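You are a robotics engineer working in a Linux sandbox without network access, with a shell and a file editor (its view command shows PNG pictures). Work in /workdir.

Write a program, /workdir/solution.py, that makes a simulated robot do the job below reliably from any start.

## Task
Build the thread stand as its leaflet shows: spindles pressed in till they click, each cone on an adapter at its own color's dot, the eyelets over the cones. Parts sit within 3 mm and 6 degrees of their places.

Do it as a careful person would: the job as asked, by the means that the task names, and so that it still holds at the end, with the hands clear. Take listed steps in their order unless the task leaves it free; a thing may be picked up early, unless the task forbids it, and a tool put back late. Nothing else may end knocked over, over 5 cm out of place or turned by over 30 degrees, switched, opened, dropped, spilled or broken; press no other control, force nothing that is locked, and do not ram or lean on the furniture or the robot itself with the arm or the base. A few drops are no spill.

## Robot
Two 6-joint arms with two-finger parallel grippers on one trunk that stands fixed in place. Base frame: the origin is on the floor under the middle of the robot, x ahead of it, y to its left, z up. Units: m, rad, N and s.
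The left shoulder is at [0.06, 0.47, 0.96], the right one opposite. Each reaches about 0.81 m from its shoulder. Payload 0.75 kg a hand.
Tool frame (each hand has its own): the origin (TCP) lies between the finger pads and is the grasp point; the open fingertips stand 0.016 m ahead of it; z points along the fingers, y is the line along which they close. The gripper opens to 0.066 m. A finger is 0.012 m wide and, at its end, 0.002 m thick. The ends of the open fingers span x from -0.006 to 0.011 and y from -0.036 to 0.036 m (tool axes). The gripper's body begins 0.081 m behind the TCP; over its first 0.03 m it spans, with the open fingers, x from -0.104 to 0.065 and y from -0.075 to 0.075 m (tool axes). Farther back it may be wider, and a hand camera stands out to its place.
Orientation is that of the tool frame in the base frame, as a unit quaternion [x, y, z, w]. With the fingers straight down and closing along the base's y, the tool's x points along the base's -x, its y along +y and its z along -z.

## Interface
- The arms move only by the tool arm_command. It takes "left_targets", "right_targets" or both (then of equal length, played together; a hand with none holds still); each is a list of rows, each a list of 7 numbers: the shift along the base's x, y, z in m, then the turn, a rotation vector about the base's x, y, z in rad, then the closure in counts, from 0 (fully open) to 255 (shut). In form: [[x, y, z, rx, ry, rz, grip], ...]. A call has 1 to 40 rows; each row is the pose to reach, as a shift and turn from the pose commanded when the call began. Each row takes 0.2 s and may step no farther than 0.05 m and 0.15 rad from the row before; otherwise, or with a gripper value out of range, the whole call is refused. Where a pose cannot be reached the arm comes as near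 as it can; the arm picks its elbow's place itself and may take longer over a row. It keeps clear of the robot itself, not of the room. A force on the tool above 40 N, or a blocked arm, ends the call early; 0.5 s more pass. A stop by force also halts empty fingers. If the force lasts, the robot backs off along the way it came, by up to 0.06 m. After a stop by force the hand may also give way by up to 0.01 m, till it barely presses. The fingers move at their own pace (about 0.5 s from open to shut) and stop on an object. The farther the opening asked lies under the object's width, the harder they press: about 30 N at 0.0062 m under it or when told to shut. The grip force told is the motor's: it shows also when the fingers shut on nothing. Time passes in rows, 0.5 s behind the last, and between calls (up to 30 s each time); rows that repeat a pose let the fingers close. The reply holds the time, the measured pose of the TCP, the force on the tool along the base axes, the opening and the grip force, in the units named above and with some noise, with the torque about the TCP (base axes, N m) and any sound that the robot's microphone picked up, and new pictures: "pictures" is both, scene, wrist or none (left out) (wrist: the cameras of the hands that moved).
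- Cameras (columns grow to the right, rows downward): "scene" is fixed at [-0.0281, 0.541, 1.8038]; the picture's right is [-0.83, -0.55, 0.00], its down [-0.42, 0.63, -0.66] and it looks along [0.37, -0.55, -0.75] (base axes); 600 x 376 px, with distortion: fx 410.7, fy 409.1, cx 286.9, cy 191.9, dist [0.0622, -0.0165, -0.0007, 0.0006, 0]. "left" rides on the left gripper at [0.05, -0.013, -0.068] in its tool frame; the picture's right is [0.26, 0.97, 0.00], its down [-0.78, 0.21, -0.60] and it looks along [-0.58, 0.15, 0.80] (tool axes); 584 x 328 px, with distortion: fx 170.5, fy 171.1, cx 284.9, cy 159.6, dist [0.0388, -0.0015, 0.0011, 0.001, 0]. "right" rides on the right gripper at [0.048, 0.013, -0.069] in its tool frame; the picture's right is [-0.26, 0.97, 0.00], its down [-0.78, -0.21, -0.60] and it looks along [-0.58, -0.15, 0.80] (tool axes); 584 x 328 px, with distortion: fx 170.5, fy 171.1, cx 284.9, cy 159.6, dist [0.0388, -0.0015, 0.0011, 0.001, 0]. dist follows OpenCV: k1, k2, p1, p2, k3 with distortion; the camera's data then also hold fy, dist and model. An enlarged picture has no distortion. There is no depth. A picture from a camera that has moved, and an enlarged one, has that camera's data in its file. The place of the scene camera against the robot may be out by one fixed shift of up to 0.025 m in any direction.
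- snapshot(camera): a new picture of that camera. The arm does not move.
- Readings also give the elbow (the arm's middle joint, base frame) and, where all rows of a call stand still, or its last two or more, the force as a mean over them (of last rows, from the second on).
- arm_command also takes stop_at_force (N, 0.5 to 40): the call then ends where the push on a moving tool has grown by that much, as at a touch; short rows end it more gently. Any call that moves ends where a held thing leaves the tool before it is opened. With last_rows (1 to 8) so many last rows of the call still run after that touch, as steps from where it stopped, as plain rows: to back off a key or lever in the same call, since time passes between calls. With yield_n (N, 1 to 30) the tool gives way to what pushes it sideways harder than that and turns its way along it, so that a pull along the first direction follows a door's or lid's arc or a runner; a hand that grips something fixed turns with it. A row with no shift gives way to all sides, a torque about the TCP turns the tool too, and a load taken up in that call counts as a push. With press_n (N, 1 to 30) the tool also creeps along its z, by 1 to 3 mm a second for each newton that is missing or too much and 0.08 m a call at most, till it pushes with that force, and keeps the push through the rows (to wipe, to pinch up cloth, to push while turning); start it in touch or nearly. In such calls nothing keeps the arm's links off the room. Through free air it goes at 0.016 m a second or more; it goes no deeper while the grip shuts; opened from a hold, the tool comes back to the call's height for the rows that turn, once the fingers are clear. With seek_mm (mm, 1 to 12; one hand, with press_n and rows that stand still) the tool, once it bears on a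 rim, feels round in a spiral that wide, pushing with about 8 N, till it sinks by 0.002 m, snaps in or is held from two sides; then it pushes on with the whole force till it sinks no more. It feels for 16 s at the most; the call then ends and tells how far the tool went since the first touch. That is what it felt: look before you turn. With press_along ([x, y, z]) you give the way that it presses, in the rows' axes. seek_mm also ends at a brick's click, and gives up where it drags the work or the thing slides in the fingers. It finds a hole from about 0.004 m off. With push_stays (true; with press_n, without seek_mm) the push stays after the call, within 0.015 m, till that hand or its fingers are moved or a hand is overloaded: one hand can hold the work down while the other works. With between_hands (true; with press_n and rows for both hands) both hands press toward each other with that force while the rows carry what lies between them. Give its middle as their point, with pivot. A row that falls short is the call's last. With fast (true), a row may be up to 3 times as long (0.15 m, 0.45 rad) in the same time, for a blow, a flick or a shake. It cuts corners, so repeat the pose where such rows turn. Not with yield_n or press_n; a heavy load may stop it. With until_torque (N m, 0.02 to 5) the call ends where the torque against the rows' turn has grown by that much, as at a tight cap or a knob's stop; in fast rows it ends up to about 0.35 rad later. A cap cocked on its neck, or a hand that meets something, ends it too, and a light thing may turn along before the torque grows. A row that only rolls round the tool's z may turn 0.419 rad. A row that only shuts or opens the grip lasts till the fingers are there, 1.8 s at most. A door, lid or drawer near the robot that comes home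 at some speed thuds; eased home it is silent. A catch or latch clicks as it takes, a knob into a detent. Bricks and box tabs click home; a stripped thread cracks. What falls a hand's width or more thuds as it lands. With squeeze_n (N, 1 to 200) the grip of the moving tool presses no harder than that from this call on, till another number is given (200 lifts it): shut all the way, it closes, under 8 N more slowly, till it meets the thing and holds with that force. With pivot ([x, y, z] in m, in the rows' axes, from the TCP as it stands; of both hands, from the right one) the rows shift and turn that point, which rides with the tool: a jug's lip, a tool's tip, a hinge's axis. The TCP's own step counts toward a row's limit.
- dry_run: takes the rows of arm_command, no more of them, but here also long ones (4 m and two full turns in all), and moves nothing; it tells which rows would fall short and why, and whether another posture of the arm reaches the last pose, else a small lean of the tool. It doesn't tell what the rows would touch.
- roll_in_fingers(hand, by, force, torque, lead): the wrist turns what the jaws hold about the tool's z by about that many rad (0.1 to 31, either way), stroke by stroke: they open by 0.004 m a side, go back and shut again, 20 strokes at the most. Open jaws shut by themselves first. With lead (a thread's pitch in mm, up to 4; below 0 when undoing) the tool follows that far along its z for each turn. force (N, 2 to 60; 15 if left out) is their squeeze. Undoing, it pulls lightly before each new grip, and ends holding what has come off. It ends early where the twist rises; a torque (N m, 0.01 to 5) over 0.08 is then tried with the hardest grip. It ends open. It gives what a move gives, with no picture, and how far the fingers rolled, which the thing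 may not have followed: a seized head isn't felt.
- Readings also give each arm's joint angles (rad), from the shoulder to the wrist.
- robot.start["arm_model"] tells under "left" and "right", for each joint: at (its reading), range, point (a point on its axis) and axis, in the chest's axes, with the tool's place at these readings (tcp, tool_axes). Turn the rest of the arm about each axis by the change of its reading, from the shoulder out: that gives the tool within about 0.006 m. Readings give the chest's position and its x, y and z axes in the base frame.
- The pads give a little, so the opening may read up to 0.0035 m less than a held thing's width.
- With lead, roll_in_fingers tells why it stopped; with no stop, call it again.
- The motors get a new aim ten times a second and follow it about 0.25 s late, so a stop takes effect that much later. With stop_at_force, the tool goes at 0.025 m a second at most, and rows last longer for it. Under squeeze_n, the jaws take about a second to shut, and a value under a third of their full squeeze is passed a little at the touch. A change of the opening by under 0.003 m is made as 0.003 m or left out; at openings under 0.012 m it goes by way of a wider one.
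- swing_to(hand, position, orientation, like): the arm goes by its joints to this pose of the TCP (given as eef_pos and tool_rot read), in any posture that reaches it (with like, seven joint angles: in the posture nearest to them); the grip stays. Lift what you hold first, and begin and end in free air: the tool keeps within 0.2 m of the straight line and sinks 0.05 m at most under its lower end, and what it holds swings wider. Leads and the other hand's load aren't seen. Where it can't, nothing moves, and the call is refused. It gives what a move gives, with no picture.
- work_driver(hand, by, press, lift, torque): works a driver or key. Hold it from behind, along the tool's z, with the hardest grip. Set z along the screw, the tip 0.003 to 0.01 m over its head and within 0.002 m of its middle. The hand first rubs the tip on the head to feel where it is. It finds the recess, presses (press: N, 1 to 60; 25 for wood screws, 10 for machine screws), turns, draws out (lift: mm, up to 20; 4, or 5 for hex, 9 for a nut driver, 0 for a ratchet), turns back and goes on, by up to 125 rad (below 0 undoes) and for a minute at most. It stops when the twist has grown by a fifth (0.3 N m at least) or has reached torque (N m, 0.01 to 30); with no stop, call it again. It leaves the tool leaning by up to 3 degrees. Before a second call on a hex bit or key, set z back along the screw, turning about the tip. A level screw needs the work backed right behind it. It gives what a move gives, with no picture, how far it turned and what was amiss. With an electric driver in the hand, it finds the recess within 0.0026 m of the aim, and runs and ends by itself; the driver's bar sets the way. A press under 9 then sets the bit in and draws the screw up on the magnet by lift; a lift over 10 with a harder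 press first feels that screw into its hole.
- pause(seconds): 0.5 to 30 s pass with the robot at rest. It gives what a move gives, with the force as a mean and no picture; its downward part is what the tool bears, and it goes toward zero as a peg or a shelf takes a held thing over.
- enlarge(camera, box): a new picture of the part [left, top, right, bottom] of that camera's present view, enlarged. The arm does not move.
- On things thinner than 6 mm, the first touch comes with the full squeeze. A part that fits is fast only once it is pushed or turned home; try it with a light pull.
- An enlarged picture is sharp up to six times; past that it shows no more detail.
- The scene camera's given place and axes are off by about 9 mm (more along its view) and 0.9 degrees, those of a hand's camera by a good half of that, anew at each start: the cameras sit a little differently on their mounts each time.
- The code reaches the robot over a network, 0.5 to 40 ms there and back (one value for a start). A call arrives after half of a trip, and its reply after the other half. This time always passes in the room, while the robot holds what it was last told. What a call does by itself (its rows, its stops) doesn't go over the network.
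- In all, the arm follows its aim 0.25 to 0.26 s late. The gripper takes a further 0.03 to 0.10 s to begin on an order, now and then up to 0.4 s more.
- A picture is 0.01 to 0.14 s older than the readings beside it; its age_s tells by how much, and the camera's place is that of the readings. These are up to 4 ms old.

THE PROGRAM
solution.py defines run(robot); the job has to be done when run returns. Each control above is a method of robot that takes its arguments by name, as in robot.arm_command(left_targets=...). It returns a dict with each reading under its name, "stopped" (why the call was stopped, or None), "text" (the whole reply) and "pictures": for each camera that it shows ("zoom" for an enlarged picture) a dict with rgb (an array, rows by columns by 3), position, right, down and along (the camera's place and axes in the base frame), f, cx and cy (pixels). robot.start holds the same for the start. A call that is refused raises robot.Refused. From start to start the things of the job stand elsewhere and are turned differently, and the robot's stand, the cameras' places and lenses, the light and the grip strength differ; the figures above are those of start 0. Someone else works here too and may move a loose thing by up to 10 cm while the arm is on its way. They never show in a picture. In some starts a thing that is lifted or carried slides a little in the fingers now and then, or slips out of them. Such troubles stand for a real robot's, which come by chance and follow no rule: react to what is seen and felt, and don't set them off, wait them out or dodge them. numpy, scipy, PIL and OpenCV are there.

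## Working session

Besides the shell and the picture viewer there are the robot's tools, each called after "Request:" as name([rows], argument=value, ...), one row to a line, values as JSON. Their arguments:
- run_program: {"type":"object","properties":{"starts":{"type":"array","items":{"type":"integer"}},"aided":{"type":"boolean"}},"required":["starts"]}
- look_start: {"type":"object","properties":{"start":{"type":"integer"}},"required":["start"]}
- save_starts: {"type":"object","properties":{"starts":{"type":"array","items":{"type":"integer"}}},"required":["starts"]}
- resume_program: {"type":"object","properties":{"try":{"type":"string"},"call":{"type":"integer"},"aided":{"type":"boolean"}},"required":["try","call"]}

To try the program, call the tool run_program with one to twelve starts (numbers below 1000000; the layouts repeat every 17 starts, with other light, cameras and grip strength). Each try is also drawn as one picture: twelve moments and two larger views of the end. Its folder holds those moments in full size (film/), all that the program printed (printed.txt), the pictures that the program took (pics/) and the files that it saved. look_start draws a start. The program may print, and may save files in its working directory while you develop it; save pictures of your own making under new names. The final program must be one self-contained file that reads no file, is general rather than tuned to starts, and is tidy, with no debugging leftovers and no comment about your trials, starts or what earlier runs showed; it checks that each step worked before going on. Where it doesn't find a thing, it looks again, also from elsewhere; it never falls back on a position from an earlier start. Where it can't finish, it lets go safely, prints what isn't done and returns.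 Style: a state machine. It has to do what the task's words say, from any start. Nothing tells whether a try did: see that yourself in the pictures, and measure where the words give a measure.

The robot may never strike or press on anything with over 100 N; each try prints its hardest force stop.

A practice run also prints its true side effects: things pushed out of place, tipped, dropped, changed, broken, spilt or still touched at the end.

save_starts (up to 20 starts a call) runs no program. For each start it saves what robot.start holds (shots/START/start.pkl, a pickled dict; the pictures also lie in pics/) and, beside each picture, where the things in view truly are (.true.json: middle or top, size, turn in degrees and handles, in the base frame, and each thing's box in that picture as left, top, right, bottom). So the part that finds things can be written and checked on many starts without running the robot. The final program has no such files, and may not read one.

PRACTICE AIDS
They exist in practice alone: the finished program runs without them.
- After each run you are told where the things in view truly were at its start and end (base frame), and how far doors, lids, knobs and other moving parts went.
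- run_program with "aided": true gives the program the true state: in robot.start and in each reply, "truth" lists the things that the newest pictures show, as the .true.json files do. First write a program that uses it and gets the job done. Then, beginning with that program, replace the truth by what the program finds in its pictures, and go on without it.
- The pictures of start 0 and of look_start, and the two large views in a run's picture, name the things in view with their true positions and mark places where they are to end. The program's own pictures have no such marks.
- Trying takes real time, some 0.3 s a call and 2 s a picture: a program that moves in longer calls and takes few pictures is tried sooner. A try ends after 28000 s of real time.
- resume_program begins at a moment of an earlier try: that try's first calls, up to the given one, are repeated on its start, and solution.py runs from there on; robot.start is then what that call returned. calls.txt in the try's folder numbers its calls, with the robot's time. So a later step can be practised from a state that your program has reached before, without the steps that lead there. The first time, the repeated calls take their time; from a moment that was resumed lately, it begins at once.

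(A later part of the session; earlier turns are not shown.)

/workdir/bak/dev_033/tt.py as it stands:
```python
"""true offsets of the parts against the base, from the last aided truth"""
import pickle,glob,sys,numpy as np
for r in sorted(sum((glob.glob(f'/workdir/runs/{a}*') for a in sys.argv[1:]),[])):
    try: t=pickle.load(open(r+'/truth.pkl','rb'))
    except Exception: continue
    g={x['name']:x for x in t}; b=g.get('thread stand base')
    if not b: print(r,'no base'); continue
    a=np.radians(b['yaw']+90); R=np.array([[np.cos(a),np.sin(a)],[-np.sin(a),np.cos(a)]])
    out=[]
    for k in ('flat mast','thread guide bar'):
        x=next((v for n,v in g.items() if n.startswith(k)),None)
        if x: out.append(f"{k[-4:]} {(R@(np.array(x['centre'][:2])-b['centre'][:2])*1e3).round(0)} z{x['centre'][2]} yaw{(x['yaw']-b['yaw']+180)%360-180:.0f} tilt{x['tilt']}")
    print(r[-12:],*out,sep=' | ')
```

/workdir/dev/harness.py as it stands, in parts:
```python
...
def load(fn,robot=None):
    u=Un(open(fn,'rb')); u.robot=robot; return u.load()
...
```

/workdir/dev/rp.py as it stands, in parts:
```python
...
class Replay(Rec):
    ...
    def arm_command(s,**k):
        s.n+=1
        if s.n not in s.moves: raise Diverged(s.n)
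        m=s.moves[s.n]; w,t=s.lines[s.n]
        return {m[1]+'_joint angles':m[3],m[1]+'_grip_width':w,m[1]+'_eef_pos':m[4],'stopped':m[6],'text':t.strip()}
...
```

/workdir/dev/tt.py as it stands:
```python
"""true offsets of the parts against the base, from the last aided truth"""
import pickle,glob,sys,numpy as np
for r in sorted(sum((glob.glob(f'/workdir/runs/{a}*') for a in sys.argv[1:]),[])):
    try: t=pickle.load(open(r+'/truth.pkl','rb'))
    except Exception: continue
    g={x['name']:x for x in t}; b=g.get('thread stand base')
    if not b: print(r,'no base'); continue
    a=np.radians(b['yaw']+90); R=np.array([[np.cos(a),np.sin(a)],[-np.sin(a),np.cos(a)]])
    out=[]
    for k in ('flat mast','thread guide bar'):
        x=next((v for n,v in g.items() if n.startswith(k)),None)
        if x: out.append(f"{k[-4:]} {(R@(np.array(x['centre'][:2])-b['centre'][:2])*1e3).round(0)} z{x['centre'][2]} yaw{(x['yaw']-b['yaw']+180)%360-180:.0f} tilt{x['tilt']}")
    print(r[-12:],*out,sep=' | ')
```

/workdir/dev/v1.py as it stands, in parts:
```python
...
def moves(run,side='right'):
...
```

Request:
run_program(starts=[227,228,235,229,230,222,225,234,236], aided=true)

```text
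start 227: the program ran to its end; ended at 939 s after 605 calls; force stops 0; side effects: none; picture: runs/034_start227/film.png
truly, at the start (base frame, m): thread stand base middle [0.509, -0.286, 0.928], turned -99.0 degrees; cone adapter middle [0.373, -0.211, 0.922], turned -44.0 degrees; red thread cone middle [0.379, -0.547, 0.95], turned -4.0 degrees; cone adapter middle [0.381, -0.155, 0.922], turned 173.0 degrees; yellow thread cone middle [0.45, -0.513, 0.95], turned -89.0 degrees; cone adapter middle [0.4, -0.3, 0.922], turned -83.0 degrees; green thread cone middle [0.369, -0.432, 0.95], turned 17.0 degrees; cone adapter middle [0.354, -0.286, 0.922], turned -113.0 degrees; blue thread cone middle [0.378, -0.644, 0.95], turned -169.0 degrees; flat mast middle [0.375, -0.078, 0.994], turned -90.0 degrees; thread guide bar middle [0.535, -0.569, 0.917], turned -93.0 degrees; cone spindle middle [0.421, 0.19, 0.922], turned -161.0 degrees; cone spindle middle [0.416, 0.047, 0.935], turned -10.0 degrees; cone spindle middle [0.336, 0.017, 0.922], turned -120.0 degrees; cone spindle middle [0.328, -0.033, 0.922], turned 170.0 degrees; red thread drawer middle [0.717, 0.493, 1.086], slid to 0.0 (shut 0.0, open 0.135)
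truly, at the end (base frame, m): thread stand base middle [0.509, -0.286, 0.928], turned -99.0 degrees; cone adapter middle [0.49, -0.316, 0.944], turned -35.0 degrees; red thread cone middle [0.51, -0.185, 0.972], turned 50.0 degrees; cone adapter middle [0.481, -0.382, 0.944], turned 135.0 degrees; yellow thread cone middle [0.501, -0.25, 0.972], turned -63.0 degrees; green thread cone middle [0.491, -0.315, 0.972], turned 38.0 degrees; blue thread cone middle [0.481, -0.381, 0.972], turned -132.0 degrees; flat mast middle [0.542, -0.291, 0.994], turned -99.0 degrees; thread guide bar middle [0.521, -0.288, 1.063], turned -99.0 degrees; cone spindle middle [0.5, -0.251, 0.954], turned -105.0 degrees; cone spindle middle [0.51, -0.186, 0.954], turned -135.0 degrees; cone spindle middle [0.49, -0.316, 0.954], turned -30.0 degrees; cone spindle middle [0.48, -0.382, 0.954], turned 2.0 degrees
truly, parts that move: red thread drawer slides from 0 (shut) to 135 (open) mm: 0 at the start, 0 to 0 on the way, 0 at the end; glue drawer slides from 0 (shut) to 320 (open) mm: 0 at the start, 0 to 0 on the way, 0 at the end; spares drawer slides from 0 (shut) to 320 (open) mm: 0 at the start, 0 to 0 on the way, 0 at the end
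#125 check_seat: the spindle is not home
#156 check_seat: the spindle is not home
done 14 calls 605 wall 1353 cpu 184 rss 275

start 228: the program ran to its end; ended at 963 s after 593 calls; force stops 0; side effects: none; picture: runs/034_start228/film.png
truly, at the start (base frame, m): thread stand base middle [0.534, -0.19, 0.928], turned -93.0 degrees; cone adapter middle [0.432, -0.085, 0.922], turned 37.0 degrees; red thread cone middle [0.426, -0.5, 0.95], turned -23.0 degrees; cone adapter middle [0.438, -0.142, 0.922], turned 59.0 degrees; yellow thread cone middle [0.487, -0.384, 0.95], turned -16.0 degrees; cone adapter middle [0.432, -0.213, 0.922], turned 114.0 degrees; green thread cone middle [0.402, -0.413, 0.95], turned 25.0 degrees; cone adapter middle [0.437, -0.293, 0.922], turned 73.0 degrees; blue thread cone middle [0.509, -0.528, 0.95], turned -156.0 degrees; flat mast middle [0.412, 0.06, 0.994], turned -96.0 degrees; thread guide bar middle [0.586, -0.445, 0.917], turned -90.0 degrees; cone spindle middle [0.482, 0.316, 0.922], turned 12.0 degrees; cone spindle middle [0.43, 0.229, 0.963], turned -96.0 degrees; cone spindle middle [0.459, 0.1, 0.922], turned -46.0 degrees; cone spindle middle [0.458, 0.032, 0.922], turned 146.0 degrees; spindle rack middle [0.424, 0.177, 0.923], turned -96.0 degrees
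truly, at the end (base frame, m): thread stand base middle [0.534, -0.19, 0.928], turned -93.0 degrees; cone adapter middle [0.522, -0.156, 0.944], turned 49.0 degrees; red thread cone middle [0.524, -0.091, 0.972], turned 19.0 degrees; yellow thread cone middle [0.523, -0.156, 0.972], turned 26.0 degrees; green thread cone middle [0.52, -0.221, 0.972], turned 38.0 degrees; blue thread cone middle [0.516, -0.289, 0.972], turned -129.0 degrees; flat mast middle [0.568, -0.192, 0.994], turned -93.0 degrees; thread guide bar middle [0.547, -0.191, 1.063], turned -93.0 degrees; cone spindle middle [0.525, -0.091, 0.954], turned 139.0 degrees; cone spindle middle [0.522, -0.157, 0.954], turned 101.0 degrees; cone spindle middle [0.516, -0.288, 0.954], turned 151.0 degrees
truly, parts that move: glue drawer slides from 0 (shut) to 320 (open) mm: 0 at the start, 0 to 0 on the way, 0 at the end; spares drawer slides from 0 (shut) to 320 (open) mm: 0 at the start, 0 to 0 on the way, 0 at the end
#437 make_room: no green cone is within sight and reach
done 14 calls 593 wall 1406 cpu 198 rss 275

start 235: the program ran to its end; ended at 758 s after 529 calls; force stops 0; side effects: none; picture: runs/034_start235/film.png
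truly, at the start (base frame, m): thread stand base middle [0.513, -0.215, 0.928], turned -94.0 degrees; cone adapter middle [0.389, -0.111, 0.922], turned -38.0 degrees; red thread cone middle [0.397, -0.533, 0.95], turned -180.0 degrees; cone adapter middle [0.415, -0.249, 0.922], turned -64.0 degrees; yellow thread cone middle [0.44, -0.411, 0.95], turned -67.0 degrees; cone adapter middle [0.392, -0.186, 0.922], turned -111.0 degrees; green thread cone middle [0.353, -0.388, 0.95], turned -99.0 degrees; cone adapter middle [0.418, -0.34, 0.922], turned -1.0 degrees; blue thread cone middle [0.436, -0.598, 0.95], turned -101.0 degrees; flat mast middle [0.368, -0.021, 0.994], turned -87.0 degrees; thread guide bar middle [0.528, -0.502, 0.917], turned -88.0 degrees; cone spindle middle [0.431, 0.252, 0.922], turned 143.0 degrees; cone spindle middle [0.359, 0.149, 0.963], turned -87.0 degrees; cone spindle middle [0.438, 0.045, 0.922], turned 32.0 degrees; cone spindle middle [0.365, 0.033, 0.963], turned -87.0 degrees; red thread drawer middle [0.716, 0.543, 1.086], slid to 0.0 (shut 0.0, open 0.135)
truly, at the end (base frame, m): thread stand base middle [0.513, -0.215, 0.928], turned -94.0 degrees; cone adapter middle [0.501, -0.181, 0.944], turned -25.0 degrees; red thread cone middle [0.506, -0.115, 0.972], turned -123.0 degrees; cone adapter middle [0.506, -0.115, 0.944], turned -55.0 degrees; yellow thread cone middle [0.5, -0.181, 0.972], turned -55.0 degrees; cone adapter middle [0.497, -0.247, 0.944], turned -102.0 degrees; green thread cone middle [0.497, -0.246, 0.972], turned -88.0 degrees; cone adapter middle [0.492, -0.313, 0.944], turned 40.0 degrees; blue thread cone middle [0.492, -0.313, 0.972], turned 15.0 degrees; flat mast middle [0.547, -0.217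, 0.994], turned -94.0 degrees; thread guide bar middle [0.525, -0.216, 1.063], turned -94.0 degrees; cone spindle middle [0.497, -0.247, 0.954], turned 4.0 degrees; cone spindle middle [0.492, -0.313, 0.954], turned -179.0 degrees
truly, parts that move: red thread drawer slides from 0 (shut) to 135 (open) mm: 0 at the start, 0 to 0 on the way, 0 at the end; glue drawer slides from 0 (shut) to 320 (open) mm: 0 at the start, 0 to 0 on the way, 0 at the end; spares drawer slides from 0 (shut) to 320 (open) mm: 0 at the start, 0 to 0 on the way, 0 at the end
done 14 calls 529 wall 1151 cpu 125 rss 293

start 229: the program ran to its end; ended at 853 s after 578 calls; force stops 0; side effects: none; picture: runs/034_start229/film.png
truly, at the start (base frame, m): thread stand base middle [0.5, -0.253, 0.928], turned -83.0 degrees; cone adapter middle [0.4, -0.233, 0.922], turned 83.0 degrees; red thread cone middle [0.347, -0.526, 0.95], turned -100.0 degrees; cone adapter middle [0.335, -0.141, 0.922], turned -86.0 degrees; yellow thread cone middle [0.442, -0.456, 0.95], turned -84.0 degrees; cone adapter middle [0.349, -0.304, 0.922], turned 19.0 degrees; green thread cone middle [0.368, -0.428, 0.95], turned -71.0 degrees; cone adapter middle [0.337, -0.351, 0.922], turned 18.0 degrees; blue thread cone middle [0.438, -0.525, 0.95], turned 1.0 degrees; flat mast middle [0.375, -0.028, 0.994], turned -90.0 degrees; thread guide bar middle [0.542, -0.578, 0.917], turned 90.0 degrees; cone spindle middle [0.47, 0.199, 0.922], turned -63.0 degrees; cone spindle middle [0.33, 0.115, 0.935], turned 168.0 degrees; cone spindle middle [0.409, 0.095, 0.937], turned 8.0 degrees; cone spindle middle [0.432, -0.078, 0.922], turned -131.0 degrees; red thread drawer middle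 [0.716, 0.543, 1.086], slid to 0.0 (shut 0.0, open 0.135)
truly, at the end (base frame, m): thread stand base middle [0.5, -0.253, 0.928], turned -83.0 degrees; red thread cone middle [0.474, -0.156, 0.972], turned -48.0 degrees; yellow thread cone middle [0.481, -0.221, 0.972], turned -46.0 degrees; green thread cone middle [0.49, -0.286, 0.972], turned -64.0 degrees; blue thread cone middle [0.498, -0.352, 0.972], turned 38.0 degrees; flat mast middle [0.534, -0.249, 0.994], turned -83.0 degrees; thread guide bar middle [0.513, -0.251, 1.063], turned -83.0 degrees; cone spindle middle [0.49, -0.287, 0.954], turned 121.0 degrees
truly, parts that move: red thread drawer slides from 0 (shut) to 135 (open) mm: 0 at the start, 0 to 0 on the way, 0 at the end; glue drawer slides from 0 (shut) to 320 (open) mm: 0 at the start, 0 to 0 on the way, 0 at the end; spares drawer slides from 0 (shut) to 320 (open) mm: 0 at the start, 0 to 0 on the way, 0 at the end
done 14 calls 578 wall 1235 cpu 143 rss 263

start 230: the program ran to its end; ended at 841 s after 552 calls; force stops 0; side effects: none; picture: runs/034_start230/film.png
truly, at the start (base frame, m): thread stand base middle [0.548, -0.171, 0.928], turned -93.0 degrees; cone adapter middle [0.447, -0.082, 0.922], turned 108.0 degrees; red thread cone middle [0.427, -0.526, 0.95], turned -169.0 degrees; cone adapter middle [0.438, -0.162, 0.922], turned 87.0 degrees; yellow thread cone middle [0.539, -0.408, 0.95], turned -135.0 degrees; cone adapter middle [0.437, -0.211, 0.922], turned -19.0 degrees; green thread cone middle [0.449, -0.357, 0.95], turned 164.0 degrees; cone adapter middle [0.452, -0.281, 0.922], turned -8.0 degrees; blue thread cone middle [0.539, -0.561, 0.95], turned -25.0 degrees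; flat mast middle [0.496, 0.01, 0.994], turned -82.0 degrees; thread guide bar middle [0.634, -0.441, 0.917], turned -94.0 degrees; cone spindle middle [0.421, 0.294, 0.92], turned -156.0 degrees; cone spindle middle [0.474, 0.179, 0.963], turned -82.0 degrees; cone spindle middle [0.482, 0.121, 0.963], turned -82.0 degrees; cone spindle middle [0.489, 0.064, 0.963], turned -82.0 degrees; spindle rack middle [0.481, 0.127, 0.923], turned -82.0 degrees
truly, at the end (base frame, m): thread stand base middle [0.548, -0.171, 0.928], turned -93.0 degrees; red thread cone middle [0.54, -0.07, 0.972], turned -82.0 degrees; yellow thread cone middle [0.536, -0.136, 0.972], turned -104.0 degrees; green thread cone middle [0.532, -0.203, 0.972], turned 176.0 degrees; blue thread cone middle [0.528, -0.267, 0.972], turned 47.0 degrees; flat mast middle [0.582, -0.173, 0.994], turned -93.0 degrees; thread guide bar middle [0.56, -0.172, 1.063], turned -93.0 degrees; cone spindle middle [0.528, -0.269, 0.954], turned 34.0 degrees
truly, parts that move: glue drawer slides from 0 (shut) to 320 (open) mm: 0 at the start, 0 to 0 on the way, 0 at the end; spares drawer slides from 0 (shut) to 320 (open) mm: 0 at the start, 0 to 0 on the way, 0 at the end
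done 14 calls 552 wall 1269 cpu 157 rss 269

start 222: the program ran to its end; ended at 977 s after 609 calls; force stops 0; side effects: none; picture: runs/034_start222/film.png
truly, at the start (base frame, m): thread stand base middle [0.542, -0.17, 0.928], turned -102.0 degrees; cone adapter middle [0.523, 0.014, 0.922], turned 115.0 degrees; red thread cone middle [0.398, -0.437, 0.95], turned 126.0 degrees; cone adapter middle [0.434, -0.079, 0.922], turned -108.0 degrees; yellow thread cone middle [0.503, -0.355, 0.95], turned -90.0 degrees; cone adapter middle [0.394, -0.191, 0.922], turned -69.0 degrees; green thread cone middle [0.475, -0.418, 0.95], turned 5.0 degrees; cone adapter middle [0.39, -0.305, 0.922], turned -101.0 degrees; blue thread cone middle [0.468, -0.546, 0.95], turned 144.0 degrees; flat mast middle [0.426, 0.025, 0.994], turned -91.0 degrees; thread guide bar middle [0.581, -0.486, 0.917], turned -86.0 degrees; cone spindle middle [0.431, 0.317, 0.941], turned 69.0 degrees; cone spindle middle [0.483, 0.232, 0.922], turned 126.0 degrees; cone spindle middle [0.39, 0.107, 0.922], turned -33.0 degrees; cone spindle middle [0.372, 0.088, 0.922], turned 56.0 degrees; spindle rack middle [0.428, 0.143, 0.923], turned -91.0 degrees
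truly, at the end (base frame, m): thread stand base middle [0.542, -0.17, 0.928], turned -102.0 degrees; cone adapter middle [0.507, -0.263, 0.944], turned 135.0 degrees; red thread cone middle [0.549, -0.07, 0.972], turned -157.0 degrees; yellow thread cone middle [0.536, -0.134, 0.972], turned -88.0 degrees; cone adapter middle [0.535, -0.135, 0.944], turned -112.0 degrees; green thread cone middle [0.522, -0.198, 0.972], turned 39.0 degrees; cone adapter middle [0.521, -0.199, 0.944], turned -83.0 degrees; blue thread cone middle [0.508, -0.263, 0.972], turned 177.0 degrees; flat mast middle [0.575, -0.177, 0.994], turned -102.0 degrees; thread guide bar middle [0.554, -0.172, 1.063], turned -102.0 degrees; cone spindle middle [0.535, -0.135, 0.954], turned 154.0 degrees; cone spindle middle [0.521, -0.199, 0.954], turned -160.0 degrees
truly, parts that move: glue drawer slides from 0 (shut) to 320 (open) mm: 0 at the start, 0 to 0 on the way, 0 at the end; spares drawer slides from 0 (shut) to 320 (open) mm: 0 at the start, 0 to 0 on the way, 0 at the end
#339 pick: the adapter is not where it was
done 14 calls 609 wall 1389 cpu 195 rss 279

start 225: the program ran to its end; ended at 964 s after 638 calls; force stops 0; side effects: none; picture: runs/034_start225/film.png
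truly, at the start (base frame, m): thread stand base middle [0.528, -0.176, 0.928], turned -95.0 degrees; cone adapter middle [0.42, -0.046, 0.922], turned 164.0 degrees; red thread cone middle [0.399, -0.44, 0.95], turned 140.0 degrees; cone adapter middle [0.423, -0.124, 0.922], turned 42.0 degrees; yellow thread cone middle [0.489, -0.404, 0.95], turned -149.0 degrees; cone adapter middle [0.41, -0.177, 0.922], turned -119.0 degrees; green thread cone middle [0.408, -0.351, 0.95], turned 59.0 degrees; cone adapter middle [0.416, -0.244, 0.922], turned -5.0 degrees; blue thread cone middle [0.482, -0.563, 0.95], turned 98.0 degrees; flat mast middle [0.506, 0.063, 0.994], turned -83.0 degrees; thread guide bar middle [0.586, -0.445, 0.917], turned -90.0 degrees; cone spindle middle [0.477, 0.289, 0.963], turned -83.0 degrees; cone spindle middle [0.45, 0.139, 0.922], turned -124.0 degrees; cone spindle middle [0.573, 0.151, 0.922], turned -20.0 degrees; cone spindle middle [0.433, 0.018, 0.922], turned -170.0 degrees; red thread drawer middle [0.767, 0.593, 1.086], slid to 0.0 (shut 0.0, open 0.135)
truly, at the end (base frame, m): thread stand base middle [0.528, -0.176, 0.928], turned -95.0 degrees; red thread cone middle [0.522, -0.075, 0.972], turned 177.0 degrees; yellow thread cone middle [0.518, -0.141, 0.972], turned -5.0 degrees; green thread cone middle [0.513, -0.207, 0.972], turned 70.0 degrees; blue thread cone middle [0.507, -0.273, 0.972], turned 169.0 degrees; flat mast middle [0.562, -0.179, 0.994], turned -95.0 degrees; thread guide bar middle [0.54, -0.177, 1.063], turned -95.0 degrees; cone spindle middle [0.512, -0.208, 0.954], turned -139.0 degrees; cone spindle middle [0.517, -0.142, 0.954], turned 158.0 degrees; cone spindle middle [0.506, -0.274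, 0.954], turned 152.0 degrees; cone spindle middle [0.523, -0.076, 0.954], turned -125.0 degrees
truly, parts that move: red thread drawer slides from 0 (shut) to 135 (open) mm: 0 at the start, 0 to 0 on the way, 0 at the end; glue drawer slides from 0 (shut) to 320 (open) mm: 0 at the start, 0 to 0 on the way, 0 at the end; spares drawer slides from 0 (shut) to 320 (open) mm: 0 at the start, 0 to 0 on the way, 0 at the end
#403 line_up: the right hand was stopped on its way
done 14 calls 638 wall 1368 cpu 176 rss 262

start 234: the program ran to its end; ended at 834 s after 553 calls; force stops 0; side effects: none; picture: runs/034_start234/film.png
truly, at the start (base frame, m): thread stand base middle [0.501, -0.234, 0.928], turned -97.0 degrees; cone adapter middle [0.392, -0.123, 0.922], turned 44.0 degrees; red thread cone middle [0.486, -0.619, 0.95], turned 110.0 degrees; cone adapter middle [0.387, -0.2, 0.922], turned -70.0 degrees; yellow thread cone middle [0.503, -0.439, 0.95], turned 103.0 degrees; cone adapter middle [0.4, -0.258, 0.922], turned -99.0 degrees; green thread cone middle [0.418, -0.421, 0.95], turned -149.0 degrees; cone adapter middle [0.389, -0.344, 0.922], turned 43.0 degrees; blue thread cone middle [0.428, -0.547, 0.95], turned -90.0 degrees; flat mast middle [0.396, -0.045, 0.994], turned -89.0 degrees; thread guide bar middle [0.597, -0.52, 0.917], turned -90.0 degrees; cone spindle middle [0.529, 0.196, 0.922], turned 59.0 degrees; cone spindle middle [0.393, 0.125, 0.963], turned -89.0 degrees; cone spindle middle [0.431, 0.043, 0.922], turned -138.0 degrees; cone spindle middle [0.437, -0.014, 0.935], turned 3.0 degrees; red thread drawer middle [0.766, 0.543, 1.086], slid to 0.0 (shut 0.0, open 0.135)
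truly, at the end (base frame, m): thread stand base middle [0.501, -0.234, 0.928], turned -97.0 degrees; cone adapter middle [0.476, -0.331, 0.944], turned 112.0 degrees; red thread cone middle [0.498, -0.135, 0.972], turned 164.0 degrees; yellow thread cone middle [0.492, -0.199, 0.972], turned 142.0 degrees; green thread cone middle [0.484, -0.264, 0.972], turned -127.0 degrees; blue thread cone middle [0.476, -0.331, 0.972], turned -52.0 degrees; flat mast middle [0.535, -0.238, 0.994], turned -97.0 degrees; thread guide bar middle [0.514, -0.236, 1.063], turned -97.0 degrees; cone spindle middle [0.499, -0.134, 0.954], turned -66.0 degrees; cone spindle middle [0.476, -0.331, 0.954], turned 121.0 degrees
truly, parts that move: red thread drawer slides from 0 (shut) to 135 (open) mm: 0 at the start, 0 to 0 on the way, 0 at the end; glue drawer slides from 0 (shut) to 320 (open) mm: 0 at the start, 0 to 0 on the way, 0 at the end; spares drawer slides from 0 (shut) to 320 (open) mm: 0 at the start, 0 to 0 on the way, 0 at the end
done 14 calls 553 wall 1242 cpu 149 rss 284

start 236: the program ran to its end; ended at 976 s after 632 calls; force stops 0; side effects: none; picture: runs/034_start236/film.png
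truly, at the start (base frame, m): thread stand base middle [0.499, -0.165, 0.928], turned -86.0 degrees; cone adapter middle [0.323, -0.042, 0.922], turned 101.0 degrees; red thread cone middle [0.34, -0.456, 0.95], turned 90.0 degrees; cone adapter middle [0.391, -0.149, 0.922], turned -56.0 degrees; yellow thread cone middle [0.458, -0.403, 0.95], turned -116.0 degrees; cone adapter middle [0.338, -0.178, 0.922], turned -75.0 degrees; green thread cone middle [0.362, -0.331, 0.95], turned -138.0 degrees; cone adapter middle [0.353, -0.243, 0.922], turned -165.0 degrees; blue thread cone middle [0.425, -0.495, 0.95], turned -72.0 degrees; flat mast middle [0.365, 0.025, 0.994], turned -92.0 degrees; thread guide bar middle [0.536, -0.445, 0.917], turned -90.0 degrees; cone spindle middle [0.424, 0.295, 0.922], turned 177.0 degrees; cone spindle middle [0.331, 0.212, 0.922], turned -159.0 degrees; cone spindle middle [0.308, 0.131, 0.922], turned 179.0 degrees; cone spindle middle [0.4, 0.017, 0.922], turned -138.0 degrees; spindle rack middle [0.369, 0.142, 0.923], turned -92.0 degrees
truly, at the end (base frame, m): thread stand base middle [0.499, -0.165, 0.928], turned -86.0 degrees; red thread cone middle [0.479, -0.067, 0.972], turned -176.0 degrees; yellow thread cone middle [0.483, -0.133, 0.972], turned -167.0 degrees; green thread cone middle [0.488, -0.198, 0.972], turned -134.0 degrees; blue thread cone middle [0.491, -0.264, 0.972], turned -53.0 degrees; flat mast middle [0.532, -0.163, 0.994], turned -86.0 degrees; thread guide bar middle [0.511, -0.164, 1.063], turned -86.0 degrees
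truly, parts that move: glue drawer slides from 0 (shut) to 320 (open) mm: 0 at the start, 0 to 0 on the way, 0 at the end; spares drawer slides from 0 (shut) to 320 (open) mm: 0 at the start, 0 to 0 on the way, 0 at the end
#352 pick: the adapter is not where it was
#426 pick: the right hand was stopped
done 14 calls 632 wall 1369 cpu 155 rss 255
```

```bash
cd /workdir/dev; python tt.py 034; for r in /workdir/runs/034*; do echo $r $(grep -c "heard: .*snap" $r/log.txt) $(grep -o "heard: [^|]*" $r/log.txt | sort | uniq -c | tr '\n' ' '); done; python lg.py 034 | grep -E "runs|bar|!!|RECOV|SURVE" | sed 's/ x[rls][a-z]* \?//g' | cut -c1-400
```

```text
034_start222 | mast [34.  0.] z0.994 yaw0 tilt0 |  bar [12.  1.] z1.063 yaw0 tilt0
034_start225 | mast [34. -0.] z0.994 yaw0 tilt0 |  bar [12.  0.] z1.063 yaw0 tilt0
034_start227 | mast [33.  0.] z0.994 yaw0 tilt0 |  bar [12. -0.] z1.063 yaw0 tilt0
034_start228 | mast [34. -0.] z0.994 yaw0 tilt0 |  bar [13. -0.] z1.063 yaw0 tilt0
034_start229 | mast [34. -0.] z0.994 yaw0 tilt0 |  bar [13.  0.] z1.063 yaw0 tilt0
034_start230 | mast [34. -0.] z0.994 yaw0 tilt0 |  bar [12. -0.] z1.063 yaw0 tilt0
034_start234 | mast [34.  0.] z0.994 yaw0 tilt0 |  bar [13. -0.] z1.063 yaw0 tilt0
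034_start235 | mast [34.  0.] z0.994 yaw0 tilt0 |  bar [12. -0.] z1.063 yaw0 tilt0
034_start236 | mast [33. -0.] z0.994 yaw0 tilt0 |  bar [12.  0.] z1.063 yaw0 tilt0
/workdir/runs/034_start222 4 4 heard: snap
/workdir/runs/034_start225 4 4 heard: snap
/workdir/runs/034_start227 3 3 heard: snap
/workdir/runs/034_start228 4 4 heard: snap
/workdir/runs/034_start229 4 4 heard: snap
/workdir/runs/034_start230 4 4 heard: snap
/workdir/runs/034_start234 4 4 heard: snap
/workdir/runs/034_start235 4 4 heard: snap
/workdir/runs/034_start236 4 4 heard: snap
/workdir/runs/034_start222  | 0 CALIB
6 SURVE
335 PICK adapter L:h20 w22/36 l-45 c1.4 t0xladap !! pick: the adapter is not where it was
339 RECOV
339 SURVExsadap
576 PICK bar R:h18 w32/42 l45 c4.1 t0| 586 LINE_xsbase s27.3/5.1 28.2/4.9 23.0/1.9 20.3/0.6 15.9/0.5 12.5/0.6 | 599 PRESS P5:-0.0 1.1/0.9 s2.1/1.7 | 607 CHECK-0.1/0.1 | 608 FINIS
/workdir/runs/034_start225  | 0 CALIB
6 SURVE
115 PICK spindle L:h19 w11/25 l60 c1.7 t0xlbarxlbarxlbar | 125 HAND_R:h54 w11/25 l45 c1.9 t16 | 139 LINE_xrspinxrspin s29.2/2.2 29.2/2.2 13.5/2.5 14.9/0.8 13.7/2.1 13.6/0.7 10.1/0.6 3.9/0.3 | 156 PRESS P10:0.3 1.3/0.3 P15:0.0 1.3/0.5 <163 heard: snap> P20:1.7* | 166 CHECK 0.4/0.0
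393 PICK yellow cone R:h55 w34/48 l30 c0.4 t0xryellxryellxryell | 402 LINE_ <403 stopped in row 5 (right hand): the held thing left the tool; the comma> !! line_up: the right hand was stopped on its way
403 RECOV
403 SURVExsyell
569 PICK bar R:h19 w32/42 l30 c3.5 t0| 578 SET_D
584 PICK bar R:h19 w32/42 l-30 c3.3 t0 | 593 LINE_s31.5/2.6 31.8/2.6 23.6/0.1s23.7/0.2 17.4/0.8s17.5/0.6 16.5/1.2s16.4/1.4 16.3/1.2s16.2/1.1 16.2/0.3s16.2/1.1 22.4/0.4s22.2/1.1 20.8/0.5s20.8/0.2 14.7/0.6s15.2/0.9 10.5/1.0 s10.6/1.6 | 626 PRESS P5:1.2 -1.4/2.9 s-1.6/2.4 s3.7/2.8 | 635 CHECK 0.1/0.4 s1.1/0.3 | 637 FINIS
/workdir/runs/034_start227  | 0 CALIB
6 SURVE
68 PICK spindle L:h2 w4/18 l90 c2.6 t102 | 78 HAND_ R:h31 w11/25 l15 c0.6 t81| 92 LINE_s27.9/2.4 27.9/2.4 15.5/1.2 13.6/3.1 15.0/0.5 9.7/0.5 3.5/0.6 | 107 PRESS P10:0.1 1.3/0.6 P15:0.1 1.2/0.6 P20:1.6 0.8/0.5 P24:4.0 | 119 CHECK 1.5/0.0 s1.5/0.1 1.5/0.1 s1.5/0.1 !! check_seat: the spindle is not home
125 RECOV | 125 PRESS R:h20 w11/25 l0 c1.0 t0P10:0.4 1.1/0.4 P15:-0.1 1.1/0.1 P20:1.9 0.4/0.3 P24:4.9 0.1/1.6 s0.4/1.8 P28:0.9 -0.3/1.2 P31:-0.3 0.3/0.3 | 150 CHECK 0.3/0.0 s0.4/0.0 0.4/0.1 s0.4/0.1 !! check_seat: the spindle is not home
156 RECOV
156 SURVE | 178 CHECK 0.4/0.1
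571 PICK bar R:h19 w32/42 l30 c3.5 t0| 580 LINE_s30.0/0.8 30.2/1.1 21.8/1.3 20.6/0.9 20.1/0.2 16.0/0.7 10.9/0.7 | 595 PRESS P5:-0.3 0.9/1.8 s3.1/0.3 | 603 CHECK 0.3/0.2 | 604 FINIS
/workdir/runs/034_start228  | 0 CALIB
7 SURVE
437 PICK green cone | 437 MAKE_ !! make_room: no green cone is within sight and reach
437 RECOV
437 SURVExsgree
555 PICK bar R:h19 w32/42 l30 c3.5 t0 | 565 LINE_xrbars25.8/2.9 27.0/4.0 23.8/3.4 21.2/0.8 21.4/0.6 16.1/0.3 10.0/0.4 | 580 PRESS P5:-0.0 -0.4/2.2 s6.4/0.4 s11.4/1.1 | 590 CHECK0.3/0.2 s0.7/0.6 | 592 FINIS
/workdir/runs/034_start229  | 0 CALIB
6 SURVExlspin
524 PICK bar R:h20 w32/42 l15 c3.0 t0| 533 SET_D
539 PICK bar R:h20 w32/42 l15 c2.8 t0 | 549 LINE_s33.0/3.6 31.7/1.8 20.1/2.6 20.1/3.0 20.3/1.9 22.6/1.8 21.2/0.7 15.9/0.5 10.0/0.4 | 568 PRESS P5:-0.1 0.6/0.6 s2.0/0.6 | 576 CHECK 0.6/0.4 | 577 FINIS
/workdir/runs/034_start230  | 0 CALIB
6 SURVExlspin
519 PICK bar R:h18 w32/42 l45 c4.1 t0| 529 LINE_s36.7/3.0 35.5/3.8 21.4/2.3 21.2/0.2 16.0/0.5 9.7/0.4 | 542 PRESS P5:0.3 0.7/0.3 s2.1/0.8 | 550 CHECK 0.1/0.1 | 551 FINIS
/workdir/runs/034_start234  | 0 CALIB
6 SURVExlspin
519 PICK bar R:h18 w32/42 l45 c4.1 t0| 528 LINE_xrbar s28.8/4.6 29.0/6.3 21.7/1.5 20.7/1.1 20.5/0.6 15.4/0.3 10.5/0.5 | 543 PRESS P5:0.1 0.8/0.7 s2.7/2.7 | 551 CHECK 0.4/0.1 | 552 FINIS
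/workdir/runs/034_start235  | 0 CALIB
6 SURVExlspin
498 PICK bar R:h19 w32/42 l30 c3.5 t0| 507 LINE_s30.7/1.6 33.1/1.2 21.4/0.3 16.6/0.3 11.7/0.7 | 518 PRESS P5:-0.5 0.5/3.6 s1.2/1.7 | 527 CHECK 0.3/0.2 | 528 FINIS
/workdir/runs/034_start236  | 0 CALIB
6 SURVE
349 PICK adapter R:h19 w22/36 l0 c1.1 t0xradap !! pick: the adapter is not where it was
352 RECOV
417 PICK yellow cone R:h55 w34/48 l15 c0.5 t0 <426 stopped in row 5 (right hand): the held thing left the tool; the comma> !! pick: the right hand was stopped
426 RECOV
427 SURVE
595 PICK bar R:h19 w32/42 l30 c3.5 t0| 604 LINE_ s34.1/4.9 35.0/3.9 25.7/1.6 22.3/1.1 21.9/0.2 16.1/0.3 11.1/0.6 | 619 PRESS P5:-0.1 0.7/0.6 s7.0/2.3 | 627 CHECK 0.4/0.4 s0.4/0.5 0.3/0.2 | 631 FINIS
```

View /workdir/runs/034_start236/film.png

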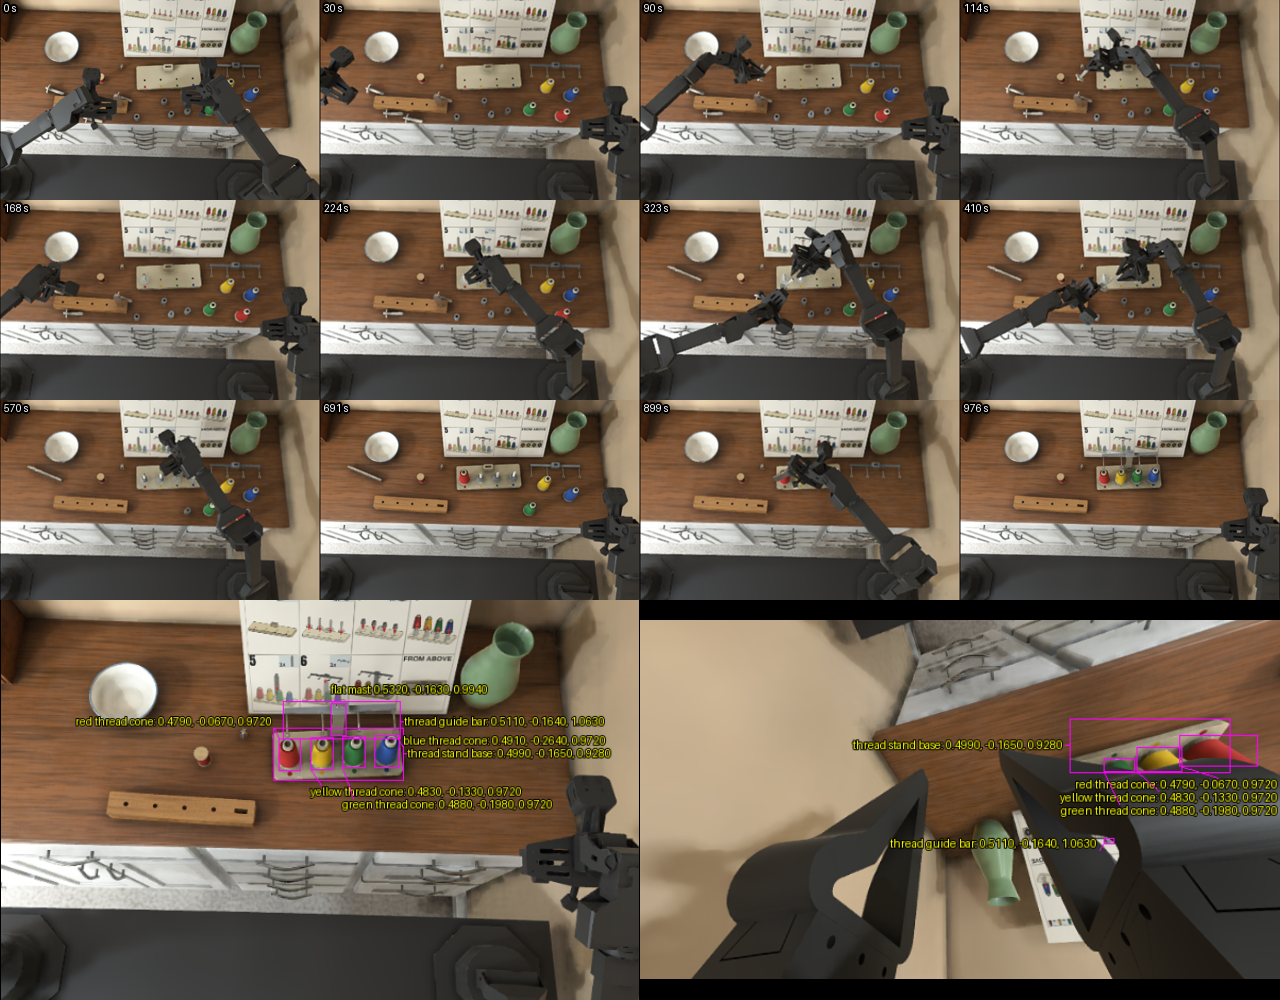

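```bash
cd /workdir/runs/034_start227; awk '/== call 107 PRESS/{p=1} /== call 156 SURVEY/{p=0} p' log.txt | grep -vE "^   #" | cut -c1-170; cd ..; for r in 03[1-4]*; do echo -n "$r:$(grep -c 'heard: .*snap' $r/log.txt) "; done
```

```text
== call 107 PRESS_HOME spindle done 1 wall 412 cpu 70
#108 r 4 rows g255  F[1.5 0.1 8.4] w9.6  
      sink 4 moved [ 0.3  0.1 -2.  -0.   0.  -0.2]
#109 r 4 rows g255  F[ 0.6  0.1 10.1] w9.6  
      sink 2 moved [ 0.1 -0.1 -0.1  0.1 -0.2  0. ]
#110 r 4 rows g255  F[ 0.7 -0.3 15.2] w9.6  
      push 10.0 sank 0.1 click False
      sight right h1.3 miss[0.48 0.3 ] tilt[ 0.1  0.2 -0. ] sd0.28
#112 r 4 rows g255  F[ 2.4  0.4 18.1] w9.6  
      push 15.0 sank 0.1 click False
      sight right h1.2 miss[0.52 0.32] tilt[ 0.1 -0.1  0.1] sd0.26
#114 r 4 rows g255  F[ 2.3  1.  21.8] w9.6  
      push 20.0 sank 1.6 click False
      sight right h0.8 miss[0.44 0.29] tilt[ 0.1 -0.1  0.1] sd0.26
#116 r 4 rows g255  F[ 2.4  2.  20.8] w9.6  
      push 24.0 sank 4.0 click False
#117 r 1 rows g255  F[-1.9  0.   0.1] w9.6  
#118 r 2 rows g158  F[1.8 0.8 0.1] w24.7  
#119 r 8 rows g158  F[ 0.6 -0.4 -1.6] w24.7  
      glide miss [ 0.1 -2.5 -0.3 -0.2  0.  -0.3]
== call 119 CHECK_SEAT spindle done 1 wall 433 cpu 71
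      sight right h1.5 miss[0.03 0.  ] tilt[-0.   0.2 -0. ] sd0.33
      sight scene h1.5 miss[0.06 0.01] tilt[-0.   0.3 -0. ] sd0.21
#122 r 10 rows g158  F[-3.7 -0.6 -3.5] w24.7  
      travel 1 legs miss [-1.3  2.8 -0.   0.4 -0.   0.3] q[ 0.4   0.11  0.98  0.07  1.87 -0.01] off[ 0.86  0.3  -0.2  -3.35  0.45 -1.71] st[0.79 1.   0.7  0.55 1.54 0.73]
      sight right h1.5 miss[ 0.06 -0.01] tilt[-0.   0.3 -0. ] sd0.20
#124 r 13 rows g158  F[ 1.  -0.6  0.4] w24.7  
      travel 1 legs miss [ 0.6 -1.3  1.8 -0.1 -0.5 -0.1] q[-0.02 -0.63  1.75  0.06  1.84  0.03] off[ 0.9   0.28 -0.24 -3.3   0.52 -1.87] st[0.77 1.   0.78 0.54 1.51 0.81]
      sight scene h1.5 miss[ 0.08 -0.01] tilt[-0.   0.3 -0. ] sd0.17
!! check_seat: the spindle is not home
== call 125 RECOVER spindle done 1 wall 440 cpu 71
== call 125 PRESS_HOME spindle done 1 wall 440 cpu 71
      GRIP right h20 w11/25 l0 c1.0 at [ 0.5  -0.26  0.95] tilt 0
#126 r 21 rows g158  F[-3.8 -1.8 -2.6] w24.7  
      travel 2 legs miss [-0.3 -0.2  0.1 -0.2  0.4  0.1] q[0.44 0.49 1.04 0.06 1.62 0.11] off[ 0.9   0.27 -0.23 -3.29  0.52 -1.87] st[0.77 0.91 0.66 0.54 1.5  0.82]
#127 r 2 rows g158  F[-3.3 -1.4 -2.5] w24.7  
#129 r 6 rows g158  F[-1.1 -0.4 -0.8] w24.7  
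      glide miss [ 1.8  0.6 -0.2  0.2 -0.3  0.1]
#131 r 8 rows g158  F[ 0.   0.2 -0.1] w24.7  
      glide miss [-0.6 -0.5  0.4 -0.   0.1 -0.1]
#132 r 2 rows g255  F[0.8 0.1 0.7] w9.6  
#134 r 4 rows g255  F[1.5 0.8 1.3] w9.6  
      sink 1 moved [ 0.2  0.1  0.  -0.  -0.  -0.2]
#135 r 4 rows g255  F[ 0.2 -0.3 13.4] w9.6  
      push 10.0 sank 0.4 click False
      sight right h1.1 miss[0.35 0.26] tilt[0.2 0.  0.2] sd0.34
#137 r 4 rows g255  F[-2.2 -0.8 16.5] w9.6  
      push 15.0 sank -0.1 click False
      sight right h1.1 miss[ 0.07 -0.01] tilt[ 0.2  0.  -0.2] sd0.31
#139 r 4 rows g255  F[ 1.8  0.9 21.3] w9.6  
      push 20.0 sank 1.9 click False
      sight right h0.4 miss[-0.17 -0.24] tilt[ 0.1  0.8 -0.5] sd0.34
#141 r 4 rows g255  F[ 2.   1.4 23. ] w9.6  
      push 24.0 sank 4.9 click False
      sight right h0.1 miss[ 1.6  -0.13] tilt[-1.  -8.1 -1.8] sd0.92
      sight scene h0.4 miss[1.75 0.01] tilt[-0.9 -8.4 -1.9] sd0.33
#144 r 4 rows g255  F[-7.8 -1.8 27.5] w9.9  
      push 28.0 sank 0.9 click False
      sight right h-0.3 miss[1.2  0.31] tilt[-0.3 -5.4 -1.4] sd0.77
#146 r 4 rows g255  F[-9.5 -3.7 29.7] w10.4  
      push 31.0 sank -0.3 click False
      sight right h0.3 miss[-0.25  0.13] tilt[0.2 0.5 0.3] sd0.45
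#148 r 2 rows g255  F[-3.4 -0.6  0.3] w10.1  
#149 r 2 rows g158  F[-2.1 -1.4 -1.3] w25.2  
#150 r 8 rows g158  F[11.7  4.9  1.9] w25.2  
      glide miss [ 0.8  1.3 -6.2 -0.3  0.5 -0.5]
== call 150 CHECK_SEAT spindle done 1 wall 484 cpu 75
      sight right h0.3 miss[-0.01 -0.04] tilt[-0.1  0.2 -0. ] sd0.41
      sight scene h0.4 miss[ 0.03 -0.02] tilt[-0.   0.2 -0. ] sd0.22
#153 r 11 rows g158  F[6.6 2.6 5. ] w25.2  
      travel 1 legs miss [ 2.5 -1.1  3.  -0.1 -0.3 -0.1] q[ 0.39  0.12  0.96  0.06  1.87 -0.01] off[ 0.79  0.19 -0.32 -3.27  0.61 -1.91] st[0.79 1.07 0.89 0.51 1.68 0.73]
      sight right h0.4 miss[ 0.05 -0.05] tilt[ 0.   0.3 -0. ] sd0.20
#155 r 13 rows g158  F[ 1.8 -0.3  0.9] w25.2  
      travel 1 legs miss [-2.4 -0.1  6.   0.1 -1.   0.3] q[-0.02 -0.63  1.74  0.06  1.85  0.03] off[ 0.84  0.23 -0.18 -3.17  0.53 -1.95] st[0.78 1.09 0.93 0.51 1.7  0.87]
      sight scene h0.4 miss[ 0.07 -0.04] tilt[ 0.   0.3 -0. ] sd0.17
!! check_seat: the spindle is not home
== call 156 RECOVER spindle done 1 wall 492 cpu 75
031_start170: 032_start187:4 032_start189:3 032_start190:4 032_start195:4 032_start197:4 032_start198:4 032_start199:4 032_start200:4 032_start203:4 033_start175:4 033_start182:4 033_start185:4 033_start189:4 033_start195:4 033_start200:4 033_start205:4 033_start208:4 033_start213:4 034_start222:4 034_start225:4 034_start227:3 034_start228:4 034_start229:4 034_start230:4 034_start234:4 034_start235:4 034_start236:4 grep: 031_start170/log.txt: No such file or directory
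```

```bash
cd /workdir; sed -n '134,152p' runs/034_start227/calls.txt | cut -c1-150; cat > solution.py <<'E'
import pickle,time,re
def run(robot):
    M={m[0]:m for m in pickle.load(open('/workdir/runs/034_start227/moves.pkl','rb'))[0]}
    def show(n,r): print(n,r.get('t'),[l for l in r['text'].split('\n') if not re.match(r'(t|left_|right_|chest|truth|right joints)',l)][:6], r.get('right_eef_pos'))
    show(139,robot.start)
    for n in range(140,151):
        if n in M: r=robot.arm_command(right_targets=M[n][2].tolist(),pictures='none')
        else: r=robot.enlarge(camera='right',box=[150,50,400,190]); time.sleep(0.3)
        show(n,r)
E
```

```text
134 262.7 s arm_command
135 264.0 s arm_command
136 264.1 s enlarge
137 265.7 s arm_command
138 265.7 s enlarge
139 267.3 s arm_command
140 267.3 s enlarge
141 268.9 s arm_command
142 268.9 s enlarge
143 269.2 s enlarge
144 270.6 s arm_command
145 270.6 s enlarge
146 272.2 s arm_command
147 272.2 s enlarge
148 273.4 s arm_command
149 274.5 s arm_command
150 276.6 s arm_command
151 276.6 s enlarge
152 276.9 s enlarge
```

Request:
resume_program(try="034_start227", call=139, aided=true)

```text
start 227: the program ran to its end; ended at 277 s after 11 calls; force stops 0; side effects: none; picture: runs/035_start227/film.png
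truly, at the start (base frame, m): thread stand base middle [0.509, -0.286, 0.928], turned -99.0 degrees; cone adapter middle [0.373, -0.211, 0.922], turned -44.0 degrees; red thread cone middle [0.379, -0.547, 0.95], turned -4.0 degrees; cone adapter middle [0.381, -0.155, 0.922], turned 173.0 degrees; yellow thread cone middle [0.45, -0.513, 0.95], turned -89.0 degrees; cone adapter middle [0.4, -0.3, 0.922], turned -83.0 degrees; green thread cone middle [0.369, -0.432, 0.95], turned 17.0 degrees; cone adapter middle [0.354, -0.286, 0.922], turned -113.0 degrees; blue thread cone middle [0.378, -0.644, 0.95], turned -169.0 degrees; flat mast middle [0.375, -0.078, 0.994], turned -90.0 degrees; thread guide bar middle [0.535, -0.569, 0.917], turned -93.0 degrees; cone spindle middle [0.421, 0.19, 0.922], turned -161.0 degrees; cone spindle middle [0.416, 0.047, 0.935], turned -10.0 degrees; cone spindle middle [0.336, 0.017, 0.922], turned -120.0 degrees; cone spindle middle [0.328, -0.033, 0.922], turned 170.0 degrees; red thread drawer middle [0.717, 0.493, 1.086], slid to 0.0 (shut 0.0, open 0.135)
truly, at the end (base frame, m): thread stand base middle [0.509, -0.286, 0.928], turned -99.0 degrees; cone adapter middle [0.373, -0.211, 0.922], turned -44.0 degrees; red thread cone middle [0.379, -0.547, 0.95], turned -4.0 degrees; cone adapter middle [0.381, -0.155, 0.922], turned 173.0 degrees; yellow thread cone middle [0.45, -0.513, 0.95], turned -89.0 degrees; cone adapter middle [0.4, -0.3, 0.922], turned -83.0 degrees; green thread cone middle [0.369, -0.432, 0.95], turned 17.0 degrees; cone adapter middle [0.354, -0.286, 0.922], turned -113.0 degrees; blue thread cone middle [0.378, -0.644, 0.95], turned -169.0 degrees; flat mast middle [0.375, -0.078, 0.994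], turned -90.0 degrees; thread guide bar middle [0.535, -0.569, 0.917], turned -93.0 degrees; cone spindle middle [0.5, -0.251, 0.954], turned -105.0 degrees; cone spindle middle [0.51, -0.186, 0.954], turned -135.0 degrees; cone spindle middle [0.336, 0.017, 0.922], turned -120.0 degrees; cone spindle middle [0.328, -0.033, 0.922], turned 170.0 degrees; thread stand leaflet middle [0.694, -0.29, 1.042], turned -90.0 degrees
truly, parts that move: red thread drawer slides from 0 (shut) to 135 (open) mm: 0 at the start, 0 to 0 on the way, 0 at the end
139 267.3 [] [0.5009, -0.2507, 0.9538]
140 None ['2.37 times; it has an f, cx and cy of its own'] None
141 268.9 ['heard: snap'] [0.5006, -0.2507, 0.9488]
142 None ['2.37 times; it has an f, cx and cy of its own'] None
143 None ['2.37 times; it has an f, cx and cy of its own'] None
144 270.9 [] [0.5035, -0.2503, 0.9487]
145 None ['2.37 times; it has an f, cx and cy of its own'] None
146 272.5 [] [0.5048, -0.2497, 0.9491]
147 None ['2.37 times; it has an f, cx and cy of its own'] None
148 273.7 [] [0.5043, -0.2496, 0.9496]
149 274.8 [] [0.5028, -0.248, 0.9504]
150 276.9 [] [0.5145, -0.2488, 1.006]
```

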